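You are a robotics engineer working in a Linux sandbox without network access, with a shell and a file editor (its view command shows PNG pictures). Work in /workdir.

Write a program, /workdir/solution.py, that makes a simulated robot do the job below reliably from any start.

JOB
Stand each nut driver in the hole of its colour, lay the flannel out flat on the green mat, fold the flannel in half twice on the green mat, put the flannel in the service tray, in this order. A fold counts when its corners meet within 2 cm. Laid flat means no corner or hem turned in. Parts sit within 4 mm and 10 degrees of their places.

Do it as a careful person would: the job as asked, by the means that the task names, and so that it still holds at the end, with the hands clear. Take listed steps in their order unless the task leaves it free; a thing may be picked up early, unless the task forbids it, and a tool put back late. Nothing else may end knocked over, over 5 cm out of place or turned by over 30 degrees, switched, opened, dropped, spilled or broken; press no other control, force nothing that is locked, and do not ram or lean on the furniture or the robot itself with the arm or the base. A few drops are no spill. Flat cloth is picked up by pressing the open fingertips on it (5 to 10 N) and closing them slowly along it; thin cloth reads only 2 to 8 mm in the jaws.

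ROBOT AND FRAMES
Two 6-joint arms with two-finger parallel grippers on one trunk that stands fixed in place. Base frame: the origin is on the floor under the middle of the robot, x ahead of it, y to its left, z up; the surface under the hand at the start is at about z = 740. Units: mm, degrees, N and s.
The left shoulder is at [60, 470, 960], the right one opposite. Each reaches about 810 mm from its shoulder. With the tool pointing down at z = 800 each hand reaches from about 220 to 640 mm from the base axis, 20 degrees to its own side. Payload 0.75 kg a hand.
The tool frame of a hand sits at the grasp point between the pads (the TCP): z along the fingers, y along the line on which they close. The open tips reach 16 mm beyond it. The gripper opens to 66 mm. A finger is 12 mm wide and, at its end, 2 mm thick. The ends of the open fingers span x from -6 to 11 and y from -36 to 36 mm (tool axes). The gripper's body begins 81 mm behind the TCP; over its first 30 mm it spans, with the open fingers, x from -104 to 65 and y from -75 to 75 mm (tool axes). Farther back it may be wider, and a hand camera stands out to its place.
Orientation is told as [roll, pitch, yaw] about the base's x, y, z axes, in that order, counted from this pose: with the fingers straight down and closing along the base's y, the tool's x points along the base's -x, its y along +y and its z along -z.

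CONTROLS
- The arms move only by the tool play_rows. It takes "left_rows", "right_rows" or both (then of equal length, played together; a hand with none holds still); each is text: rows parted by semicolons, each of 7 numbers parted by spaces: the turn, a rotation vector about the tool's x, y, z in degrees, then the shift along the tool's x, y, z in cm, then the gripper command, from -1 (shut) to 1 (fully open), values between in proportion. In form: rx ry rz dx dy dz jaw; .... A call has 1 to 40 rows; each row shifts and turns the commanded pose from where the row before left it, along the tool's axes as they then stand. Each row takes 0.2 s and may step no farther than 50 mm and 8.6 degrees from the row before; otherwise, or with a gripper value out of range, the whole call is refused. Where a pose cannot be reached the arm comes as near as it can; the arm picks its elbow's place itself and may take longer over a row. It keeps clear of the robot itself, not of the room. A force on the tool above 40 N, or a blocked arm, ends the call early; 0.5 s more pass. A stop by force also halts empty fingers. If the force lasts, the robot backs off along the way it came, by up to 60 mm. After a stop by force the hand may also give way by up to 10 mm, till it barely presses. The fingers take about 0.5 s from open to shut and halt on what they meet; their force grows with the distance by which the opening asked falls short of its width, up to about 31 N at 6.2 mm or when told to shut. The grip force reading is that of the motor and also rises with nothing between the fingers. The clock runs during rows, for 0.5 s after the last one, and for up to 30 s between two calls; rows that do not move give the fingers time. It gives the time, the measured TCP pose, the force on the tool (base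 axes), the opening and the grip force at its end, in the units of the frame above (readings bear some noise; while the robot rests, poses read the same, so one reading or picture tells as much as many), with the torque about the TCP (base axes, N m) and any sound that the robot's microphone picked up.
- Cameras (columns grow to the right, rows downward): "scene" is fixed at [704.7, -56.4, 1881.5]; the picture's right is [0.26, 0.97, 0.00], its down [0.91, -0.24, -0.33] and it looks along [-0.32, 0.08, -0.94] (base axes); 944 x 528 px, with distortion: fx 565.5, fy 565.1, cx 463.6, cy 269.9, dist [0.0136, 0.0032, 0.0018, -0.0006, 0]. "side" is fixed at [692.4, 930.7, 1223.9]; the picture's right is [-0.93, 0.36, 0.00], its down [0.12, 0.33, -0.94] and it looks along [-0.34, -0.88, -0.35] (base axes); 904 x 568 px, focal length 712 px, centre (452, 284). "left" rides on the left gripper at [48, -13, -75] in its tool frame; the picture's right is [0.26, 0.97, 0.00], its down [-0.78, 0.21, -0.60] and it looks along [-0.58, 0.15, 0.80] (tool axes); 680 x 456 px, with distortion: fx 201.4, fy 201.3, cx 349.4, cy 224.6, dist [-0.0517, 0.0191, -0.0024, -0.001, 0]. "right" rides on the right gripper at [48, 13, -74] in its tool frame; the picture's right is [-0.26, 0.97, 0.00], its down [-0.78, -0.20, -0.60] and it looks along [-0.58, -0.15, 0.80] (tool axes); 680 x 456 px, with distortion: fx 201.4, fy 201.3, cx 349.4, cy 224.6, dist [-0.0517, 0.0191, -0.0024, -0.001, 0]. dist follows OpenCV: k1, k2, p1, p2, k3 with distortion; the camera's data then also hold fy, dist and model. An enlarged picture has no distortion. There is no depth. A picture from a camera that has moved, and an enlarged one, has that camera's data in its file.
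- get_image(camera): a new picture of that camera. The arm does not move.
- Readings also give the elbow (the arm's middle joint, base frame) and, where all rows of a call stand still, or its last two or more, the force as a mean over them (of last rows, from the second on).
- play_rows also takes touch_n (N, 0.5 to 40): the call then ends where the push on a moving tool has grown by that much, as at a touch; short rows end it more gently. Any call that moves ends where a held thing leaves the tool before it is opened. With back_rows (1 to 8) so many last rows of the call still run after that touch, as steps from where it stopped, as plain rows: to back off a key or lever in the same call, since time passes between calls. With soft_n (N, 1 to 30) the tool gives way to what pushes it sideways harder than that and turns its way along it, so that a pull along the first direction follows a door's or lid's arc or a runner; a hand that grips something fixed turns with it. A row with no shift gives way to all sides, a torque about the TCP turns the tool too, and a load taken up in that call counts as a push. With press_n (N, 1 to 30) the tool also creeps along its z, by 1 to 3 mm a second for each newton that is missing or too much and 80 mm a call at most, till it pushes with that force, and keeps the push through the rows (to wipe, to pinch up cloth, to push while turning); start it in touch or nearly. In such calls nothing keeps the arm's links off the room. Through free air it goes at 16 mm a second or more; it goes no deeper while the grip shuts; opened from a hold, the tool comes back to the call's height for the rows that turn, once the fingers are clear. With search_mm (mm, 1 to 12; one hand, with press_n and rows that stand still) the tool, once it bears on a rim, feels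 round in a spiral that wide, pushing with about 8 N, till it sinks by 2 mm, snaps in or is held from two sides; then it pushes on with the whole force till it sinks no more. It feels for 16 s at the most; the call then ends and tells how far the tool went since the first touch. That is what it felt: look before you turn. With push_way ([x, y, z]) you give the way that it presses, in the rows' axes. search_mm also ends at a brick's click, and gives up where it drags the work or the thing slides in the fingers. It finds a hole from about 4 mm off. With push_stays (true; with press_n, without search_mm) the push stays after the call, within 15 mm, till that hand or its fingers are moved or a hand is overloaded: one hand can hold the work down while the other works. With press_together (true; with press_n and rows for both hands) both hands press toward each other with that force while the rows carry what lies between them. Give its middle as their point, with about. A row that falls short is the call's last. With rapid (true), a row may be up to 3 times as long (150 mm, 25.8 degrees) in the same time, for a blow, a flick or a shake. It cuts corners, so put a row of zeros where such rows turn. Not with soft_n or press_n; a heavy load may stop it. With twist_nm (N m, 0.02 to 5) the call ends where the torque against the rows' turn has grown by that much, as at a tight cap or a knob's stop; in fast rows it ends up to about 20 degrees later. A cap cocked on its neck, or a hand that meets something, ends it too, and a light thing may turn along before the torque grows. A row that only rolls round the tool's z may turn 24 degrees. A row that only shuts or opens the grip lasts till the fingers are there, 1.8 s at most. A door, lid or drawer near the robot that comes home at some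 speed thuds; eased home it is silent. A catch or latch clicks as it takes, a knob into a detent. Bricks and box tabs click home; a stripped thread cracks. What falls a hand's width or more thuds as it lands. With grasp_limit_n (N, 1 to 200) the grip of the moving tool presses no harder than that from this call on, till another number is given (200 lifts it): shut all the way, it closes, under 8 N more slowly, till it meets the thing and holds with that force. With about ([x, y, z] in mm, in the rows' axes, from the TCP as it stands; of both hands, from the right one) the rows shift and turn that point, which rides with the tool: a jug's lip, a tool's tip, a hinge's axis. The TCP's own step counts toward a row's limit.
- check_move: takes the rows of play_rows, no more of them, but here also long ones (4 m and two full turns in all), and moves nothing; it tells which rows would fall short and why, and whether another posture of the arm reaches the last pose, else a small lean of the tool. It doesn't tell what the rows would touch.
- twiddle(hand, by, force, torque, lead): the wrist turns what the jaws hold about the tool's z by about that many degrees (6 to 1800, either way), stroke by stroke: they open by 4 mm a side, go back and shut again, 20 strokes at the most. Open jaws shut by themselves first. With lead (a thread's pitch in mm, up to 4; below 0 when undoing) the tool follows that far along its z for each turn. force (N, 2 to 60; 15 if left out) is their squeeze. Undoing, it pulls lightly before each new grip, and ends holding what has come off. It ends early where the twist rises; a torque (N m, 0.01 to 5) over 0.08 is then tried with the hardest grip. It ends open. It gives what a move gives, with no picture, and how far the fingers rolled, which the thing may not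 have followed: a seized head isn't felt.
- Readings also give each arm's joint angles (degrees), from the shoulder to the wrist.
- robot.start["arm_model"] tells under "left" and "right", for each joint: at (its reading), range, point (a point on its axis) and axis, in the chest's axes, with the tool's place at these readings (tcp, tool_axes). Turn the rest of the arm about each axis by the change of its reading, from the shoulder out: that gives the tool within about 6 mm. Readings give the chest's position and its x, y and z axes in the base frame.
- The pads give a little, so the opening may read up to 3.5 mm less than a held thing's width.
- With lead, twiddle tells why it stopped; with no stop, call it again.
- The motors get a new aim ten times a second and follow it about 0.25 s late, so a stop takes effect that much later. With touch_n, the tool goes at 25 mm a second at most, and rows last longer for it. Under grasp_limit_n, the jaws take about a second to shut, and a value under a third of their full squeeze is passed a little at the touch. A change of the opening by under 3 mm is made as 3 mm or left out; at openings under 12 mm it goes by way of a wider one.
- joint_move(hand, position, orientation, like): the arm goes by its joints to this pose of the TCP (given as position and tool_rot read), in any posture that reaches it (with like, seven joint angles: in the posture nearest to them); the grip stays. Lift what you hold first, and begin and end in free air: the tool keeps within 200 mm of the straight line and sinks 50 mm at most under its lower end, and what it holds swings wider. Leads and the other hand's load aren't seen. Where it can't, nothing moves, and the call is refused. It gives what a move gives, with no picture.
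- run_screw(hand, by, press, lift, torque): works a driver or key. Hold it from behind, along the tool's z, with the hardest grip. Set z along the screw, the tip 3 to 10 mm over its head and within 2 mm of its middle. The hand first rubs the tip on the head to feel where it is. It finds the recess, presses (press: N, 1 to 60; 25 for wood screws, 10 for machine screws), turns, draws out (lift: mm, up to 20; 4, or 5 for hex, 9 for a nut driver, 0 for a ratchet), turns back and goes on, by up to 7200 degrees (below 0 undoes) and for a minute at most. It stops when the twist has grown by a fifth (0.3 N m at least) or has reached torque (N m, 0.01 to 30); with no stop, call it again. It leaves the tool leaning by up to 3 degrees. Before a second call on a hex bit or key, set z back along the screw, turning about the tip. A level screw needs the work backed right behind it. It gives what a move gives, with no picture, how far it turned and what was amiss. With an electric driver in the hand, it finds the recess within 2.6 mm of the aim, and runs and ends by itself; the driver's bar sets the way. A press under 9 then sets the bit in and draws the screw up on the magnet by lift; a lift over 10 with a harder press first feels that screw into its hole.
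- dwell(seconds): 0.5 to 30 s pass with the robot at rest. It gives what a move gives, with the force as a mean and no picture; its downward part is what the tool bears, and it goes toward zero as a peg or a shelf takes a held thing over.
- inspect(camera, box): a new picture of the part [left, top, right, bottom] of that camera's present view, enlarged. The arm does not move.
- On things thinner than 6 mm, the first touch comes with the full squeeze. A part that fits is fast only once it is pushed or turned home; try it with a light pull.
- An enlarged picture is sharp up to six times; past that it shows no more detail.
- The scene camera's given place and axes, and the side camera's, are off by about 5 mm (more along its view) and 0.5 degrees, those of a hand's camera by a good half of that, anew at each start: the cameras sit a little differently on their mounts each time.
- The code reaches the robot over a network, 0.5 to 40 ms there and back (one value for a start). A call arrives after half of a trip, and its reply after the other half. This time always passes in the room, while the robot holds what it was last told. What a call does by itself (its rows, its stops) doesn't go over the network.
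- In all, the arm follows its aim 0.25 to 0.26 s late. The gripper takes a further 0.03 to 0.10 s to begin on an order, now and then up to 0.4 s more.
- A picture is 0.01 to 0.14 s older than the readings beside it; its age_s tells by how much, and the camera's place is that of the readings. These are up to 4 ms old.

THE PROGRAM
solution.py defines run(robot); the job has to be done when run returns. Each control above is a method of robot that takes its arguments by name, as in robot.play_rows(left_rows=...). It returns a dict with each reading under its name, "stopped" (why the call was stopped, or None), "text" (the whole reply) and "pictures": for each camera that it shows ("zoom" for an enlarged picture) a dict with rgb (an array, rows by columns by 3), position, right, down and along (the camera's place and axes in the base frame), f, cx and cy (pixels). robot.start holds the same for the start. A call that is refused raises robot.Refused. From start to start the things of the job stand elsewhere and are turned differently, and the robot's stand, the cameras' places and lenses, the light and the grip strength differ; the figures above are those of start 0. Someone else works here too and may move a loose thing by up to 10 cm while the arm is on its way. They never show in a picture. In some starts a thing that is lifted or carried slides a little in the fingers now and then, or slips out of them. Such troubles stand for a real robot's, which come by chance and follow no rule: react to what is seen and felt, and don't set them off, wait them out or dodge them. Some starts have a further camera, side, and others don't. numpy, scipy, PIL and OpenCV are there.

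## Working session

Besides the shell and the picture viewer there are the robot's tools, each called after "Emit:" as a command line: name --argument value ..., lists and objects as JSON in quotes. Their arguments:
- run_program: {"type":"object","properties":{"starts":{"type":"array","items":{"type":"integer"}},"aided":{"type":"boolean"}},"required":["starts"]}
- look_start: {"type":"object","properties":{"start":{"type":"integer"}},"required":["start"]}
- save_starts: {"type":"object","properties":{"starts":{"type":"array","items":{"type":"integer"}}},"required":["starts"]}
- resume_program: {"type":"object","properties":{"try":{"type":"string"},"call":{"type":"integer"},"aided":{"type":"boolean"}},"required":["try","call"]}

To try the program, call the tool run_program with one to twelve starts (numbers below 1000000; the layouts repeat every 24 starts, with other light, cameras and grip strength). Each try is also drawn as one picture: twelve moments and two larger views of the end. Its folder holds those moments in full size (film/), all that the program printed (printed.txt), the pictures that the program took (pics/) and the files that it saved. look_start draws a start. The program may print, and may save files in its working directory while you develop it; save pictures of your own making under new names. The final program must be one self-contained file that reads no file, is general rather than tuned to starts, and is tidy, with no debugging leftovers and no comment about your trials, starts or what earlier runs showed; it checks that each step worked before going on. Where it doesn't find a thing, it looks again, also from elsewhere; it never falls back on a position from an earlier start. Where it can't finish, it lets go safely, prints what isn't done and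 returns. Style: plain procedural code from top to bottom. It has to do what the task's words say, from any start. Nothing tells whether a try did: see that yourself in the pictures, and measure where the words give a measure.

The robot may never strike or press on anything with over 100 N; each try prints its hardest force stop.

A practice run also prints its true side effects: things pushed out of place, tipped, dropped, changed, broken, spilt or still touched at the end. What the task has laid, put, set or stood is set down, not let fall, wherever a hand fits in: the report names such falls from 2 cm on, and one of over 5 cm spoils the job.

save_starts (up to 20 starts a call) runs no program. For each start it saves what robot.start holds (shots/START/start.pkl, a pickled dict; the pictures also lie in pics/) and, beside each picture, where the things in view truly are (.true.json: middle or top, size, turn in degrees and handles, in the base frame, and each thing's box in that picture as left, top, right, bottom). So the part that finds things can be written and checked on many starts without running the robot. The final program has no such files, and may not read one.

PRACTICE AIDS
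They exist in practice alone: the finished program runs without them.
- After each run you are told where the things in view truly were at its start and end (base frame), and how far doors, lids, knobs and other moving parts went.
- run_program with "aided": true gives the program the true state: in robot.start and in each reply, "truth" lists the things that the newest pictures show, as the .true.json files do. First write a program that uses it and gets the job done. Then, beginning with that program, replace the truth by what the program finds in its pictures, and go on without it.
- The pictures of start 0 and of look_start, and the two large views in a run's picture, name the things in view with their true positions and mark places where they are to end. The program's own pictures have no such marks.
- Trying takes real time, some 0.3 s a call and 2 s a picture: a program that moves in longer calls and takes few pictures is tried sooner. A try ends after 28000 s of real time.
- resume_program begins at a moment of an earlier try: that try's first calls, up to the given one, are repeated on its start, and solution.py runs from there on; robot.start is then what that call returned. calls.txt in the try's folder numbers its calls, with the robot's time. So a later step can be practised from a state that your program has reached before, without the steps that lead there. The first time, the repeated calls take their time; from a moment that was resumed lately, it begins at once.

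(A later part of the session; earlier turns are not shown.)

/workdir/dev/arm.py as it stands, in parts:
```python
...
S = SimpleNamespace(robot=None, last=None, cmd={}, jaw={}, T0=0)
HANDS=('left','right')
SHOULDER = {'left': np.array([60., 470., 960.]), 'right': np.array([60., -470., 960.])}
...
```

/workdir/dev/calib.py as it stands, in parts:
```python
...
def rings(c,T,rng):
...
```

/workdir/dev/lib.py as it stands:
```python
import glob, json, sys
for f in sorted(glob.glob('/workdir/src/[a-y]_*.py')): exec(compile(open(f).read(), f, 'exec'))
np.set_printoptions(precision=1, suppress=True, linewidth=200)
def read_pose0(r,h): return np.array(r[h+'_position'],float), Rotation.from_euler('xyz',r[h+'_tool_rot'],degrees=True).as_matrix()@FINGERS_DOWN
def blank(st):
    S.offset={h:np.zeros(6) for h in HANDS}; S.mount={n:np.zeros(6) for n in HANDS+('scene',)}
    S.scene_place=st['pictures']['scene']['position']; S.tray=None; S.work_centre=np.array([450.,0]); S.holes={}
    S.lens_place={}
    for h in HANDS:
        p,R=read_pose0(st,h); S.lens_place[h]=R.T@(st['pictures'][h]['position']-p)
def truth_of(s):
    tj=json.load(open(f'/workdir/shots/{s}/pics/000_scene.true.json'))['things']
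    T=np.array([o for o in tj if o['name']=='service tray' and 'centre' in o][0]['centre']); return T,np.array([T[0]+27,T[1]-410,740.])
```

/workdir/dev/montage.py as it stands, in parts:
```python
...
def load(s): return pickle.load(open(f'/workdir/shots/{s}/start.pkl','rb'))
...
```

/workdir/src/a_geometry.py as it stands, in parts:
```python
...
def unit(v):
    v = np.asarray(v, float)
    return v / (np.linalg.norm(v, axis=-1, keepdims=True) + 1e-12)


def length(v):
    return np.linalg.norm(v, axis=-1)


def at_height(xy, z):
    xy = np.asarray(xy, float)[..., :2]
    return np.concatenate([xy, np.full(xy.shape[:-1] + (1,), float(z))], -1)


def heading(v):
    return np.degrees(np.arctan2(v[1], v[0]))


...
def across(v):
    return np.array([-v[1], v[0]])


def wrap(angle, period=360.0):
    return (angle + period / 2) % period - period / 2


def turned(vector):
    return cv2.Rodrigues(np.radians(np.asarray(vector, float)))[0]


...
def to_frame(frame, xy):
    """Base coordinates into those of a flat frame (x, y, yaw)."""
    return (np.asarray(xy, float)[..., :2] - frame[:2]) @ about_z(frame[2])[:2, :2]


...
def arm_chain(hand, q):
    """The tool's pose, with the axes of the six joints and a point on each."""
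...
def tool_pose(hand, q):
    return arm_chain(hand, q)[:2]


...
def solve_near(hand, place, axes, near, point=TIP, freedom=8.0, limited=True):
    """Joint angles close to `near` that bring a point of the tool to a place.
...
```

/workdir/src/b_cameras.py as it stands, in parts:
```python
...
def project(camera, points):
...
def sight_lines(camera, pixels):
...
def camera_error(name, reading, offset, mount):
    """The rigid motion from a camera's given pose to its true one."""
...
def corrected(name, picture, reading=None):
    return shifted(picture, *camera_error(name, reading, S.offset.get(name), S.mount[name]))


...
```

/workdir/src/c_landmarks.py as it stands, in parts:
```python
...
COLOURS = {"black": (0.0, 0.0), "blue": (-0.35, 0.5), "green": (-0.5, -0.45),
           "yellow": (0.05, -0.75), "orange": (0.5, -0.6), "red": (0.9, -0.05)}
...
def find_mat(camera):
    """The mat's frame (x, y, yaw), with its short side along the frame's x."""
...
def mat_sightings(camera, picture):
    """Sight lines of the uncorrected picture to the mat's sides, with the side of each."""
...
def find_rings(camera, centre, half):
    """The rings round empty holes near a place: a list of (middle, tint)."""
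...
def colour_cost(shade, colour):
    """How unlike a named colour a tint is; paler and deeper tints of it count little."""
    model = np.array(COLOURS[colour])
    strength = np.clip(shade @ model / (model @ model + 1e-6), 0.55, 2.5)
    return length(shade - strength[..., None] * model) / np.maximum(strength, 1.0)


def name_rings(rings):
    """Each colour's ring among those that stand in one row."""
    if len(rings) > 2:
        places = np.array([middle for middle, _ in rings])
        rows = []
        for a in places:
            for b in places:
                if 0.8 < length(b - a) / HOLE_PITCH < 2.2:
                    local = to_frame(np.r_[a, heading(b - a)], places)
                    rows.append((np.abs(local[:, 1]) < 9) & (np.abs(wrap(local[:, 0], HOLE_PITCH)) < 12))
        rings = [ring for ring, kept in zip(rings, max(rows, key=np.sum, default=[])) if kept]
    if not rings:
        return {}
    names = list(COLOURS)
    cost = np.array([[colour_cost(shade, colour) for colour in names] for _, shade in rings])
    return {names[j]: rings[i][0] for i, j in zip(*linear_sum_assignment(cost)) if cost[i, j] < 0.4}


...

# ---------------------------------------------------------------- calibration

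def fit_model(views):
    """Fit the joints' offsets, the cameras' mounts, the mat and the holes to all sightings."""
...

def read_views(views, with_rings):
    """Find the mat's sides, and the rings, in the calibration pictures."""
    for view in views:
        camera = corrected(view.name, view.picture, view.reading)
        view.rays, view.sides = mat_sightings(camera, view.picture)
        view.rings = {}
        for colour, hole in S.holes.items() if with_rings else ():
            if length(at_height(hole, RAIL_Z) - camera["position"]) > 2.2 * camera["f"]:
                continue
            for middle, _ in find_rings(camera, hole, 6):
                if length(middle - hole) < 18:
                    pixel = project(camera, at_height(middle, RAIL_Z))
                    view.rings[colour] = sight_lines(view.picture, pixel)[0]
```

View /workdir/dev/v.jpg

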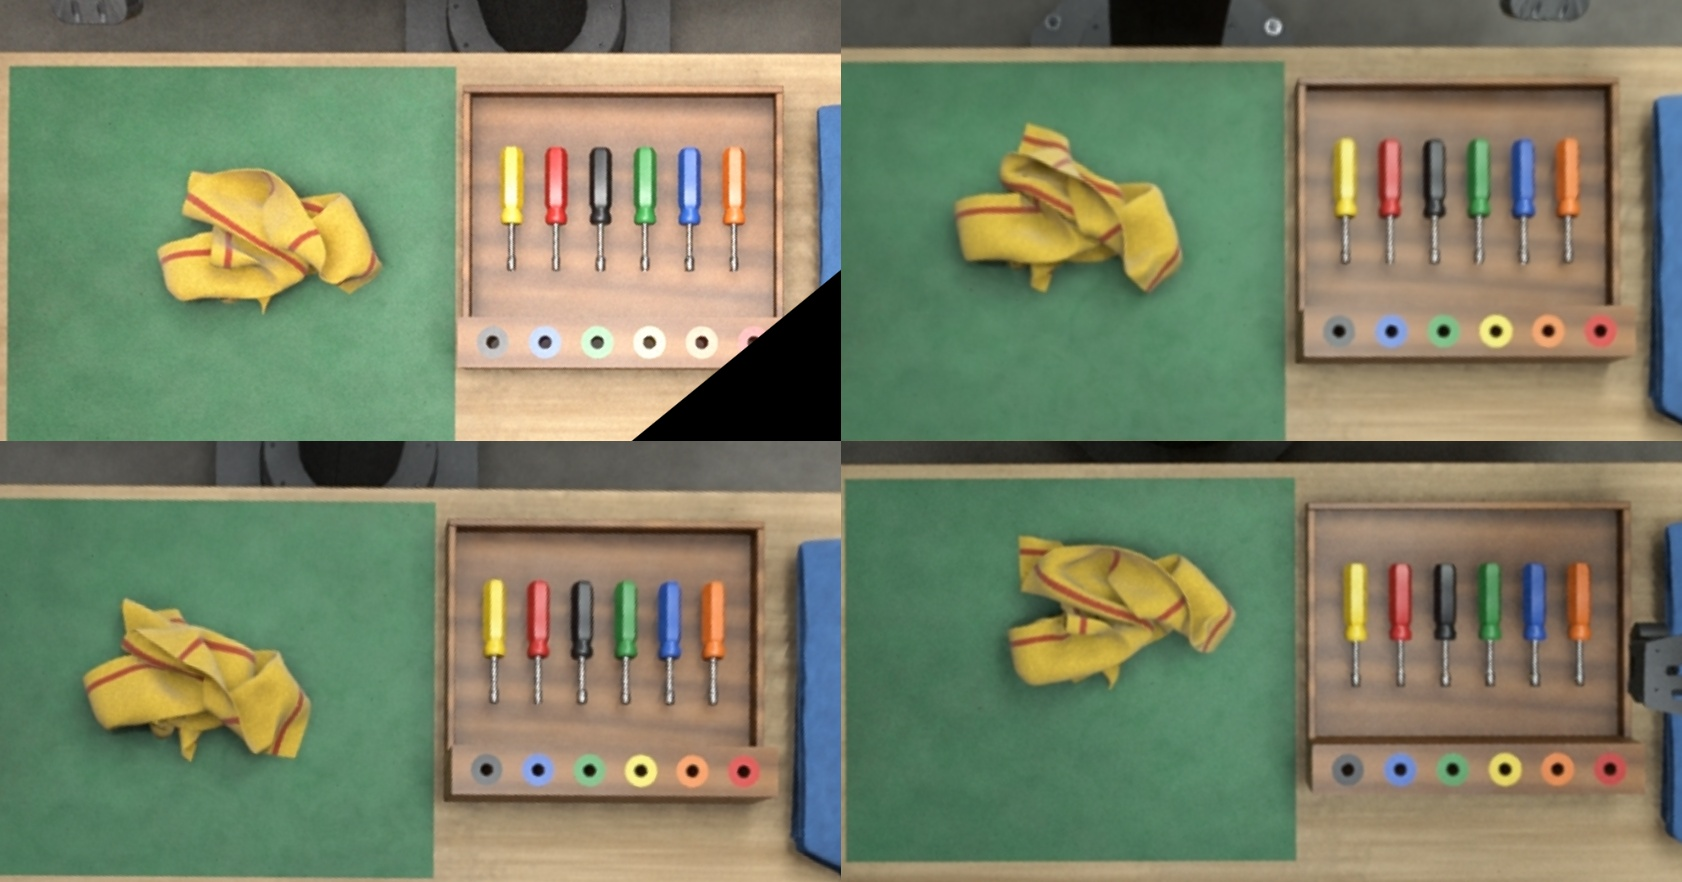

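```bash
cd /workdir && python3 - <<'E'
s=open('src/c_landmarks.py').read()
a=s.index('def name_rings'); b=s.index('# ---------------------------------------------------------------- calibration')
s=s[:a]+'''def in_one_row(places):
    """Which of these places stand in the best row with the holes' pitch."""
    rows = [np.zeros(len(places), bool)]
    for a in places:
        for b in places:
            if 0.8 < length(b - a) / HOLE_PITCH < 2.2:
                local = to_frame(np.r_[a, heading(b - a)], places)
                rows.append((np.abs(local[:, 1]) < 10) & (np.abs(wrap(local[:, 0], HOLE_PITCH)) < 13))
    return max(rows, key=np.sum)


def tray_frame(places):
    """The tray's frame from its row of holes; its x points away from the robot."""
    middle = np.mean(places, 0)
    out = across(np.linalg.svd(places - middle)[2][0])
    return np.r_[middle, heading(out if out @ middle > 0 else -out)]


'''+s[b:]
a=s.index('def read_views')
s=s[:a]+'''def sight_mat(views):
    for view in views:
        view.rays, view.sides = mat_sightings(corrected(view.name, view.picture, view.reading), view.picture)


def sight_holes(views):
    """Find the rings in all views and name each hole by its colour."""
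    holes = []
    for view in views:
        view.rings = {}
        camera = corrected(view.name, view.picture, view.reading)
        if length(at_height(S.tray, RAIL_Z) - camera["position"]) > 2.5 * camera["f"] and view.name in HANDS:
            continue
        for middle, shade in find_rings(camera, S.tray, 200):
            seen = (middle, shade, view, sight_lines(view.picture, project(camera, at_height(middle, RAIL_Z)))[0])
            same = [hole for hole in holes if length(hole[0][0] - middle) < 20]
            same[0].append(seen) if same else holes.append([seen])
    holes = sorted(holes, key=len, reverse=True)
    places = np.array([np.median([seen[0] for seen in hole], 0) for hole in holes])
    kept = np.flatnonzero(in_one_row(places))[:len(COLOURS)]
    S.holes = {}
    if len(kept) < len(COLOURS):
        return
    cost = [[np.mean([colour_cost(seen[1], colour) for seen in holes[i]]) for colour in COLOURS] for i in kept]
    for i, colour in zip(kept[np.argsort(linear_sum_assignment(cost)[1])], COLOURS):
        S.holes[colour] = places[i]
        for _, _, view, ray in holes[i]:
            view.rings[colour] = ray


'''
open('src/c_landmarks.py','w').write(s)
E
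cat > dev/t3.py <<'E'
exec(open('/workdir/dev/lib.py').read())
order='black blue green yellow orange red'.split()
N=int(sys.argv[1])
def apex(h,pics):
    m=np.percentile(np.array([p['rgb'].max(-1) for p in pics]),80,axis=0); m=cv2.resize(m,None,fx=4,fy=4,interpolation=cv2.INTER_LINEAR)<85; out=[]
    for (u0,u1),d in(((255,320),.5),((385,450),-.5)):
        v,u=np.nonzero(m[145*4:230*4,u0*4:u1*4]); k=np.argmax(d*u-v); out.append([(u[k]-1.5)/4+u0,(v[k]-1.5)/4+145])
    return np.array(out)
for s in (0,1,2,3,5,6):
    D=pickle.load(open(f'/workdir/runs/007_start{s}/calib.pkl','rb')); st=pickle.load(open(f'shots/{s}/start.pkl','rb')); blank(st); T,M=truth_of(s); t=time.time()
    S.mat=find_mat(D['scene']); P=np.array([m for m,_ in find_rings(D['scene'],S.mat,600)]); S.tray=tray_frame(P[in_one_row(P)])
    views=[SimpleNamespace(name='scene',picture=D['scene'],reading=None,rings={})]
    for h in HANDS:
        for d in [d for d in D['data'] if d['h']==h][:N]:
            q=np.delete(d['r'][h+'_joint angles'],2)*JOINT_SIGN[h]; p,R=read_pose0(d['r'],h)
            q2=solve_near(h,p,R,q,np.zeros(3),3,False)
            views.append(SimpleNamespace(name=h,picture=d['pic'],reading=q2,rings={}))
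    sight_mat(views); r1=fit_model(views); sight_mat(views); sight_holes(views); r2=fit_model(views)
    np.set_printoptions(precision=1)
    print(s,'res %.2f %.2f'%(r1,r2),'edges',sum(len(v.sides) for v in views),'rings',sum(len(v.rings) for v in views),'mat',S.mat-[M[0],M[1],0],'holes',np.array([S.holes[n]-[T[0]+121,T[1]-130+52*i] for i,n in enumerate(order)]).T.tolist() and np.array([S.holes[n]-[T[0]+121,T[1]-130+52*i] for i,n in enumerate(order)]).T.ravel(),'%.0fs'%(time.time()-t))
    for h in HANDS:
        vs=[v for v in views if v.name==h]; A=apex(h,[d['pic'] for d in D['data'] if d['h']==h]); v=vs[0]
        c=corrected(h,v.picture,v.reading); p,R=tool_pose(h,v.reading+S.offset[h]); o=R.T@(c['position']-p); rays=sight_lines(c,A)@R
        P=o+rays*((np.array([-33,33])-o[1])/rays[:,1])[:,None]
        Q=o+rays*((15-o[2])/rays[:,2])[:,None]
        print('   ',h[0],'dq',S.offset[h],'mount',S.mount[h],'apex at z15',Q.ravel())
E
python3 dev/t3.py 22; python3 dev/t3.py 8
```

```text
0 res 0.15 0.16 edges 2885 rings 97 mat [1.3 2.5 0.7] holes [-2.  -2.6 -3.3 -3.8 -4.2 -5.2  4.2  4.2  4.3  4.5  4.5  4.7] 12s
    l dq [ 1.  -0.2  0.4 -1.3  1.2  2. ] mount [ 0.5 -1.2 -0.4 -0.5 -0.1  0. ] apex at z15 [  7.9 -33.3  15.    7.6  34.1  15. ]
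    r dq [ 2.3  0.3 -0.1 -4.9 -1.   2.3] mount [-2.2  5.9 -0.5 -0.2 -0.1 -0. ] apex at z15 [  7.2 -34.1  15.    7.4  32.2  15. ]
1 res 0.13 0.14 edges 2942 rings 103 mat [-1.5  0.5 -0.2] holes [-0.9 -1.  -1.1 -1.1 -1.  -1.2  0.1  0.   0.1  0.1  0.1  0.2] 12s
    l dq [-0.1 -0.1  0.2  0.  -0.1 -1.3] mount [ 3.5 -1.   1.8 -0.1 -0.3 -0. ] apex at z15 [  8.5 -33.7  15.    8.3  33.4  15. ]
    r dq [-1.1 -0.2  0.5  2.6  0.4  4.9] mount [ 0.4  2.4 -2.2 -0.1  0.1  0. ] apex at z15 [  7.2 -31.4  15.    7.2  35.9  15. ]
2 res 0.14 0.17 edges 2117 rings 147 mat [ 3.1 -1.6 -0.2] holes [ 4.1  4.3  4.4  4.6  4.8  4.7 -2.  -1.9 -1.8 -1.5 -1.3 -1.1] 14s
    l dq [ 0.4  0.1 -0.4 -1.6 -0.8 -2.1] mount [ 0.3  2.7  2.  -0.1 -0.5 -0. ] apex at z15 [  9.5 -33.4  15.    9.4  32.9  15. ]
    r dq [ 0.3  0.4 -0.5 -1.8 -0.2 -3.3] mount [-1.   1.5  3.2 -0.1 -0.2 -0. ] apex at z15 [  7.8 -33.1  15.    7.9  33.9  15. ]
3 res 0.13 0.15 edges 2757 rings 97 mat [ 1.4 -4.8 -0.7] holes [ 4.   4.6  5.2  5.8  6.5  6.9 -6.2 -6.2 -6.1 -6.  -6.  -6. ] 11s
    l dq [-0.5  0.1 -0.3 -0.4 -1.6 -1.8] mount [-1.7  3.2  2.4  0.1 -0.4 -0. ] apex at z15 [  9.5 -33.2  15.    9.4  32.4  15. ]
    r dq [-0.   0.3 -0.4 -2.   1.6  2.6] mount [-1.5 -0.3  2.4  0.1 -0.2  0. ] apex at z15 [  7.6 -33.1  15.    7.5  33.2  15. ]
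5 res 0.28 0.28 edges 2621 rings 114 mat [-3.4 -6.5 -0.6] holes [-0.8 -0.1  0.5  1.2  1.9  2.3 -7.7 -7.7 -7.7 -7.7 -7.6 -7.6] 12s
    l dq [-0.6 -0.4  0.5 -0.4 -1.5 -1.5] mount [ 7.3  0.3 -3.6  0.1 -0.1 -0. ] apex at z15 [  9.7 -33.9  15.    9.   32.7  15. ]
    r dq [ 0.   0.1  0.3 -1.9  1.   3.5] mount [-3.5 -2.6  0.9 -0.  -0.1  0. ] apex at z15 [  6.7 -33.3  15.    7.1  35.6  15. ]
6 res 0.22 0.25 edges 2681 rings 141 mat [0.  2.  0.1] holes [-0.6 -0.8 -1.1 -1.3 -1.4 -2.   2.1  2.   1.9  1.9  1.8  1.7] 11s
    l dq [ 0.1  0.1  0.1 -0.1 -0.1  0.8] mount [ 5.2  1.8 -5.  -0.1 -0.3 -0. ] apex at z15 [  7.9 -33.1  15.    7.7  33.7  15. ]
    r dq [-0.9 -0.  -0.1  2.8  0.1  0.7] mount [ 0.8  0.5  1.6 -0.2 -0.5  0. ] apex at z15 [  8.8 -31.4  15.    9.2  34.2  15. ]
0 res 0.13 0.15 edges 1093 rings 45 mat [1.4 1.2 0.4] holes [-1.3 -1.8 -2.4 -2.8 -2.9 -3.7  2.5  2.6  2.9  3.   3.3  3.6] 5s
    l dq [ 0.8 -0.   0.  -1.3  1.3  2. ] mount [ 0.7 -0.6 -0.4 -0.5 -0.2  0. ] apex at z15 [  8.1 -32.7  15.    7.8  34.7  15. ]
    r dq [ 2.   0.   0.3 -4.8 -1.1  2.3] mount [-2.2  6.6  0.1 -0.2 -0.1 -0. ] apex at z15 [  7.4 -33.1  15.    7.6  32.8  15. ]
1 res 0.11 0.13 edges 1161 rings 40 mat [-0.2 -1.  -0.2] holes [ 0.3  0.2  0.2  0.3  0.5  0.3 -0.3 -0.2 -0.1  0.2  0.3  0.5] 6s
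    l dq [-0.2  0.1 -0.2  0.1 -0.  -1.3] mount [ 2.8  0.9  1.1 -0.1 -0.3 -0. ] apex at z15 [  7.6 -31.9  15.    7.4  35.6  15. ]
    r dq [-1.1 -0.1  0.4  2.4  0.3  4.9] mount [-1.   2.  -3.8 -0.1  0.3  0. ] apex at z15 [  5.5 -32.4  15.    5.5  35.9  15. ]
2 res 0.07 0.12 edges 785 rings 64 mat [ 3.1 -2.3 -0.3] holes [ 4.3  4.5  4.8  5.1  5.5  5.3 -2.3 -2.2 -2.1 -1.7 -1.4 -1.3] 6s
    l dq [ 0.4  0.  -0.4 -1.7 -0.9 -2.1] mount [ 0.1  2.6  1.9 -0.2 -0.5 -0. ] apex at z15 [  9.4 -33.4  15.    9.3  32.9  15. ]
    r dq [ 0.3  0.4 -0.4 -1.9 -0.3 -3.2] mount [-0.9  1.3  2.2 -0.2 -0.1 -0. ] apex at z15 [  7.5 -33.6  15.    7.5  34.1  15. ]
3 res 0.08 0.08 edges 1041 rings 34 mat [ 1.9 -5.8 -0.8] holes [ 4.7  5.4  6.1  6.9  7.7  8.3 -7.6 -7.5 -7.3 -7.3 -7.1 -7.2] 5s
    l dq [-0.6 -0.  -0.1 -0.3 -1.9 -1.7] mount [-2.5  3.7  3.   0.1 -0.3 -0. ] apex at z15 [  9.1 -32.5  15.    9.   32.5  15. ]
    r dq [-0.2  0.  -0.2 -1.9  1.6  2.4] mount [-0.9 -0.   3.6  0.1 -0.2  0. ] apex at z15 [  8.7 -32.2  15.    8.6  33.2  15. ]
5 res 0.15 0.20 edges 1024 rings 46 mat [-3.  -5.3 -0.8] holes [-0.3  0.3  1.1  1.7  2.1  2.3 -5.6 -5.7 -5.8 -5.9 -6.1 -6.2] 7s
    l dq [-0.3 -0.4  0.5 -0.7 -1.4 -1.3] mount [ 6.8  0.4 -4.   0.2 -0.1 -0. ] apex at z15 [  9.1 -33.8  15.    8.5  33.   15. ]
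    r dq [ 0.  -0.1  0.6 -1.8  0.8  3.7] mount [-4.2 -1.2  1.1  0.2  0.1  0. ] apex at z15 [  6.3 -32.1  15.    6.8  36.6  15. ]
6 res 0.09 0.11 edges 1032 rings 56 mat [0.7 1.6 0.1] holes [ 0.3  0.3 -0.1 -0.2 -0.3 -0.8  1.1  1.1  0.9  0.9  0.9  0.9] 5s
    l dq [-0.   0.   0.1  0.  -0.2  0.7] mount [ 4.   1.  -5.  -0.3 -0.  -0. ] apex at z15 [  7.3 -33.5  15.    7.   33.2  15. ]
    r dq [-1.  -0.  -0.2  2.8  0.1  0.6] mount [ 0.6 -0.4  1.9 -0.3 -0.4  0. ] apex at z15 [  8.9 -31.9  15.    9.2  33.4  15. ]
```

```bash
cd /workdir && cat > dev/t4.py <<'E'
exec(open('/workdir/dev/lib.py').read())
order='black blue green yellow orange red'.split()
def torques(h,q):
    p,R,sp,pt=arm_chain(h,q); s,e,w=pt[0],pt[2],pt[3]
    ms=[(s*.5+e*.5,.8),(e*.5+w*.5,.5),(w,.2),(p-R[:,2]*120,.8)]
    return np.array([sum(m*9.81*np.cross(c-pt[i],[0,0,-1])@sp[i]/1000 for c,m in ms[[0,0,1,2,3,3][i]:]) for i in range(6)])
for s in (0,3,5,6):
    D=pickle.load(open(f'/workdir/runs/007_start{s}/calib.pkl','rb')); st=pickle.load(open(f'shots/{s}/start.pkl','rb')); blank(st); T,M=truth_of(s); t=time.time()
    S.mat=find_mat(D['scene']); P=np.array([m for m,_ in find_rings(D['scene'],S.mat,600)]); S.tray=tray_frame(P[in_one_row(P)])
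    views=[SimpleNamespace(name='scene',picture=D['scene'],reading=None,rings={})]
    for h in HANDS:
        for d in [d for d in D['data'] if d['h']==h]:
            q=np.delete(d['r'][h+'_joint angles'],2)*JOINT_SIGN[h]; p,R=read_pose0(d['r'],h)
            q2=solve_near(h,p,R,q,np.zeros(3),3,False); qc=solve_near(h,*d['cmd'],q2,np.zeros(3),5,False)
            views.append(SimpleNamespace(name=h,picture=d['pic'],reading=q2,rings={},tq=torques(h,q2),lead=qc-q2))
    sight_mat(views); r1=fit_model(views); sight_mat(views); sight_holes(views); r2=fit_model(views)
    holes={n:np.array([T[0]+121,T[1]-130+52*i]) for i,n in enumerate(order)}; mat=np.r_[M[:2],0]
    normals=MAT_SIDES; anchors=at_height(mat[:2]+normals*np.tile(MAT_HALF,2)[:,None],TABLE_Z); runs=at_height(normals[:,::-1]*[-1,1],0)
    for h in HANDS:
      for mode in ('','b','g','l','s','bg','bgls'):
        def f(x):
            out=[.3*x/np.r_[[3]*6,[4]*3,[.4]*3,[5]*3,[.3]*6,[.3]*6,[.02]*6]]
            for v in views:
                if v.name!=h: continue
                off=x[:6]+('g' in mode)*x[15:21]*v.tq+('l' in mode)*x[21:27]*v.lead+('s' in mode)*x[27:33]*v.reading*.3
                R,sh=camera_error(h,v.reading,off,x[6:12]); eye=R@v.picture['position']+sh+('b' in mode)*x[12:15]
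                out.append(200*np.sum(unit(np.cross(anchors-eye,runs))[v.sides]*(v.rays@R.T),1))
                for c,ray in v.rings.items(): out.append(600*(unit(at_height(holes[c],RAIL_Z)-eye)-R@ray))
            return np.concatenate(out)
        o=least_squares(f,np.r_[S.offset[h],S.mount[h],np.zeros(21)],loss='cauchy',f_scale=1,x_scale='jac',max_nfev=20); x=o.x
        np.set_printoptions(precision=2)
        print(s,h[0],'%-5s cost %.0f med %.2f'%(mode,o.cost,np.median(np.abs(o.fun))),*[x[a:b] for k,a,b in(('b',12,15),('g',15,21),('l',21,27)) if k in mode and mode!='bgls'])
E
python3 dev/t4.py
```

```text
0 l       cost 167 med 0.27
0 l b     cost 47 med 0.16 [ 6.11  1.2  -0.45]
0 l g     cost 126 med 0.25 [-0.   -0.07 -0.04 -0.29 -0.03  0.  ]
0 l l     cost 136 med 0.22 [-0.06 -0.    0.01 -0.34 -0.06 -0.33]
0 l s     cost 101 med 0.22
0 l bg    cost 44 med 0.15 [ 6.4   1.26 -2.66] [ 0.    0.01 -0.    0.03 -0.3   0.  ]
0 l bgls  cost 31 med 0.13
0 r       cost 177 med 0.29
0 r b     cost 62 med 0.16 [-5.5   2.24 -2.04]
0 r g     cost 153 med 0.24 [ 0.    0.06 -0.11  0.64  1.02  0.  ]
0 r l     cost 120 med 0.21 [ 0.14 -0.1  -0.09  0.31 -0.16  0.01]
0 r s     cost 130 med 0.23
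0 r bg    cost 54 med 0.14 [-7.02  1.66  3.71] [-0.   -0.08  0.09  0.25  0.26  0.  ]
0 r bgls  cost 38 med 0.11
3 l       cost 196 med 0.29
3 l b     cost 70 med 0.24 [-7.2   0.25 -5.08]
3 l g     cost 167 med 0.27 [-0.    0.1  -0.11  0.92  0.42  0.  ]
3 l l     cost 180 med 0.27 [ 0.24  0.03  0.06  0.33 -0.05 -0.03]
3 l s     cost 127 med 0.31
3 l bg    cost 64 med 0.23 [-8.22  0.39 -2.4 ] [-0.   -0.03 -0.03  0.33  0.22  0.  ]
3 l bgls  cost 54 med 0.20
3 r       cost 85 med 0.22
3 r b     cost 38 med 0.11 [ 3.13 -0.12 -2.86]
3 r g     cost 55 med 0.15 [ 0.   -0.07  0.08 -0.12 -0.1   0.  ]
3 r l     cost 75 med 0.19 [-0.02 -0.03 -0.06 -0.08 -0.13 -0.02]
3 r s     cost 47 med 0.12
3 r bg    cost 37 med 0.11 [ 2.95 -0.26 -2.67] [ 0.   -0.02  0.07 -0.1  -0.12  0.  ]
3 r bgls  cost 29 med 0.09
5 l       cost 197 med 0.37
5 l b     cost 152 med 0.30 [-3.7   0.62 -1.61]
5 l g     cost 179 med 0.36 [0.   0.06 0.01 0.47 0.   0.  ]
5 l l     cost 171 med 0.29 [ 0.03  0.07  0.11  0.19  0.19 -0.01]
5 l s     cost 166 med 0.29
5 l bg    cost 151 med 0.30 [-3.56  0.42 -2.17] [ 0.   -0.    0.01 -0.02 -0.18  0.  ]
5 l bgls  cost 129 med 0.23
5 r       cost 453 med 0.43
5 r b     cost 314 med 0.31 [5.82 2.36 2.07]
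5 r g     cost 404 med 0.40 [-0.   -0.12 -0.14 -0.23 -0.2   0.  ]
5 r l     cost 343 med 0.34 [-0.16 -0.03 -0.11 -0.49 -0.15 -0.7 ]
5 r s     cost 327 med 0.34
5 r bg    cost 300 med 0.34 [6.28 1.67 2.07] [ 0.    0.02 -0.26  0.7   0.84  0.  ]
5 r bgls  cost 265 med 0.28
6 l       cost 113 med 0.40
6 l b     cost 101 med 0.34 [ 2.19  0.54 -0.73]
6 l g     cost 111 med 0.38 [-0.    0.02  0.06 -0.23  0.4   0.  ]
6 l l     cost 74 med 0.24 [-0.15 -0.   -0.08 -0.1  -0.24 -0.21]
6 l s     cost 101 med 0.39
6 l bg    cost 92 med 0.32 [ 3.44  0.42 -2.96] [0.   0.07 0.03 0.56 0.14 0.  ]
6 l bgls  cost 51 med 0.17
6 r       cost 249 med 0.26
6 r b     cost 220 med 0.23 [-0.26 -1.35  1.5 ]
6 r g     cost 237 med 0.24 [ 0.    0.01 -0.04  0.04 -0.32  0.  ]
6 r l     cost 232 med 0.25 [-0.01 -0.03 -0.09  0.07 -0.21 -0.13]
6 r s     cost 220 med 0.24
6 r bg    cost 210 med 0.22 [-0.24 -1.47 -1.76] [ 0.   -0.   -0.11 -0.16 -0.58  0.  ]
6 r bgls  cost 161 med 0.18
```

```bash
cd /workdir && python3 - <<'E'
s=open('dev/t4.py').read()
s=s.replace("('','b','g','l','s','bg','bgls')","('b','bt','bl','btl')").replace("[.02]*6]]","[.02]*6,[.5]*2]]").replace("np.zeros(21)","np.zeros(23)")
s=s.replace("                out.append(200*","                if 't' in mode: Q=turned([x[33],x[34],0]); R=Q@R; eye=SHOULDER[h]+Q@(eye-SHOULDER[h])\n                out.append(200*")
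s=s.replace("('l',21,27))","('l',21,27),('t',33,35))").replace("for s in (0,3,5,6)","for s in (0,1,2,3,5,6)")
open('dev/t4.py','w').write(s)
E
python3 dev/t4.py
```

```text
0 l b     cost 47 med 0.16 [ 6.11  1.2  -0.45]
0 l bt    cost 41 med 0.13 [ 5.87  2.26 -0.27] [-0.3  -0.13]
0 l bl    cost 42 med 0.14 [ 5.85  1.74 -1.12] [-0.03 -0.   -0.02 -0.07 -0.08 -0.1 ]
0 l btl   cost 34 med 0.13 [ 5.86  2.43 -0.39] [-0.03 -0.01 -0.02 -0.05 -0.08 -0.11] [-0.24 -0.03]
0 r b     cost 62 med 0.16 [-5.5   2.24 -2.04]
0 r bt    cost 39 med 0.12 [-4.73  4.1  -0.35] [-0.51  0.55]
0 r bl    cost 51 med 0.14 [-4.96  2.48 -0.93] [ 0.03 -0.01 -0.04  0.12 -0.08 -0.09]
0 r btl   cost 34 med 0.11 [-4.63  4.08 -0.03] [ 0.01 -0.03 -0.04 -0.   -0.05 -0.12] [-0.5   0.49]
1 l b     cost 74 med 0.17 [ 1.01  1.03 -2.55]
1 l bt    cost 71 med 0.16 [ 1.07  1.42 -1.91] [-0.15 -0.  ]
1 l bl    cost 68 med 0.16 [ 1.06  1.5  -2.83] [-0.05  0.   -0.03 -0.09 -0.07 -0.08]
1 l btl   cost 65 med 0.16 [ 1.26  1.5  -1.74] [-0.06  0.   -0.03 -0.13 -0.07 -0.09] [-0.04  0.15]
1 r b     cost 46 med 0.12 [ 2.88 -2.79 -0.81]
1 r bt    cost 41 med 0.11 [ 3.15 -3.19 -0.52] [0.08 0.13]
1 r bl    cost 33 med 0.11 [ 2.86 -3.41 -0.54] [-0.03 -0.03 -0.07 -0.1  -0.07 -0.03]
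1 r btl   cost 30 med 0.10 [ 3.26 -3.25 -0.01] [-0.02 -0.03 -0.07 -0.13 -0.08 -0.03] [-0.09  0.27]
2 l b     cost 54 med 0.20 [-5.05  1.63 -5.32]
2 l bt    cost 43 med 0.17 [-4.36  1.78 -3.33] [-0.12  0.4 ]
2 l bl    cost 50 med 0.19 [-5.35  1.58 -5.62] [-0.01  0.01  0.01 -0.02 -0.02 -0.14]
2 l btl   cost 38 med 0.13 [-4.56  1.92 -3.71] [-0.01  0.01  0.    0.01 -0.02 -0.15] [-0.2   0.37]
2 r b     cost 53 med 0.16 [-2.57  0.15 -0.87]
2 r bt    cost 46 med 0.12 [-2.99  1.18 -1.52] [-0.12 -0.02]
2 r bl    cost 43 med 0.13 [-2.58  0.06 -0.69] [ 0.18  0.01 -0.01 -0.07  0.01 -0.16]
2 r btl   cost 34 med 0.10 [-2.86  0.9  -1.22] [ 0.12 -0.   -0.02 -0.15 -0.03 -0.16] [-0.19  0.13]
3 l b     cost 70 med 0.24 [-7.2   0.25 -5.08]
3 l bt    cost 25 med 0.12 [-5.71 -0.11 -2.79] [-0.14  0.64]
3 l bl    cost 68 med 0.25 [-7.19  0.18 -5.1 ] [-0.01  0.01 -0.01  0.05 -0.03 -0.05]
3 l btl   cost 23 med 0.12 [-5.66 -0.06 -2.63] [ 0.01  0.01 -0.01 -0.03 -0.05 -0.05] [-0.13  0.67]
3 r b     cost 38 med 0.11 [ 3.13 -0.12 -2.86]
3 r bt    cost 35 med 0.10 [ 3.01  0.67 -2.63] [-0.17  0.07]
3 r bl    cost 33 med 0.09 [ 3.16 -0.08 -2.15] [ 0.03 -0.02 -0.04  0.01 -0.1  -0.02]
3 r btl   cost 30 med 0.09 [ 3.12  0.6  -1.94] [ 0.02 -0.01 -0.03 -0.02 -0.11 -0.03] [-0.19  0.11]
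5 l b     cost 152 med 0.30 [-3.7   0.62 -1.61]
5 l bt    cost 137 med 0.26 [-2.85 -0.1   0.14] [-0.06  0.44]
5 l bl    cost 137 med 0.23 [-3.92 -0.67 -1.42] [-0.    0.04  0.04  0.16  0.08 -0.26]
5 l btl   cost 127 med 0.20 [-3.26 -0.5  -0.07] [-0.02  0.02  0.02  0.1   0.08 -0.27] [-0.17  0.25]
5 r b     cost 314 med 0.31 [5.82 2.36 2.07]
5 r bt    cost 303 med 0.28 [6.76 2.12 4.1 ] [-0.    0.34]
5 r bl    cost 284 med 0.28 [4.85 1.85 0.72] [ 0.01 -0.01 -0.09 -0.16 -0.09 -0.46]
5 r btl   cost 274 med 0.23 [5.82 1.71 2.04] [-0.04 -0.01 -0.11 -0.25 -0.13 -0.33] [-0.11  0.5 ]
6 l b     cost 101 med 0.34 [ 2.19  0.54 -0.73]
6 l bt    cost 94 med 0.34 [ 1.61  2.11 -1.64] [-0.36 -0.49]
6 l bl    cost 59 med 0.17 [1.12 2.22 0.73] [-0.15 -0.01 -0.1  -0.28 -0.17 -0.23]
6 l btl   cost 59 med 0.17 [ 1.01  2.32 -0.03] [-0.15 -0.01 -0.11 -0.26 -0.17 -0.22] [ 0.01 -0.09]
6 r b     cost 220 med 0.23 [-0.26 -1.35  1.5 ]
6 r bt    cost 199 med 0.22 [ 0.56 -2.5   2.11] [0.23 0.12]
6 r bl    cost 190 med 0.20 [-0.17 -1.87  2.14] [-0.02 -0.05 -0.11 -0.05 -0.2  -0.2 ]
6 r btl   cost 178 med 0.18 [ 0.82 -2.29  2.86] [-0.02 -0.03 -0.1  -0.1  -0.21 -0.16] [-0.01  0.31]
```

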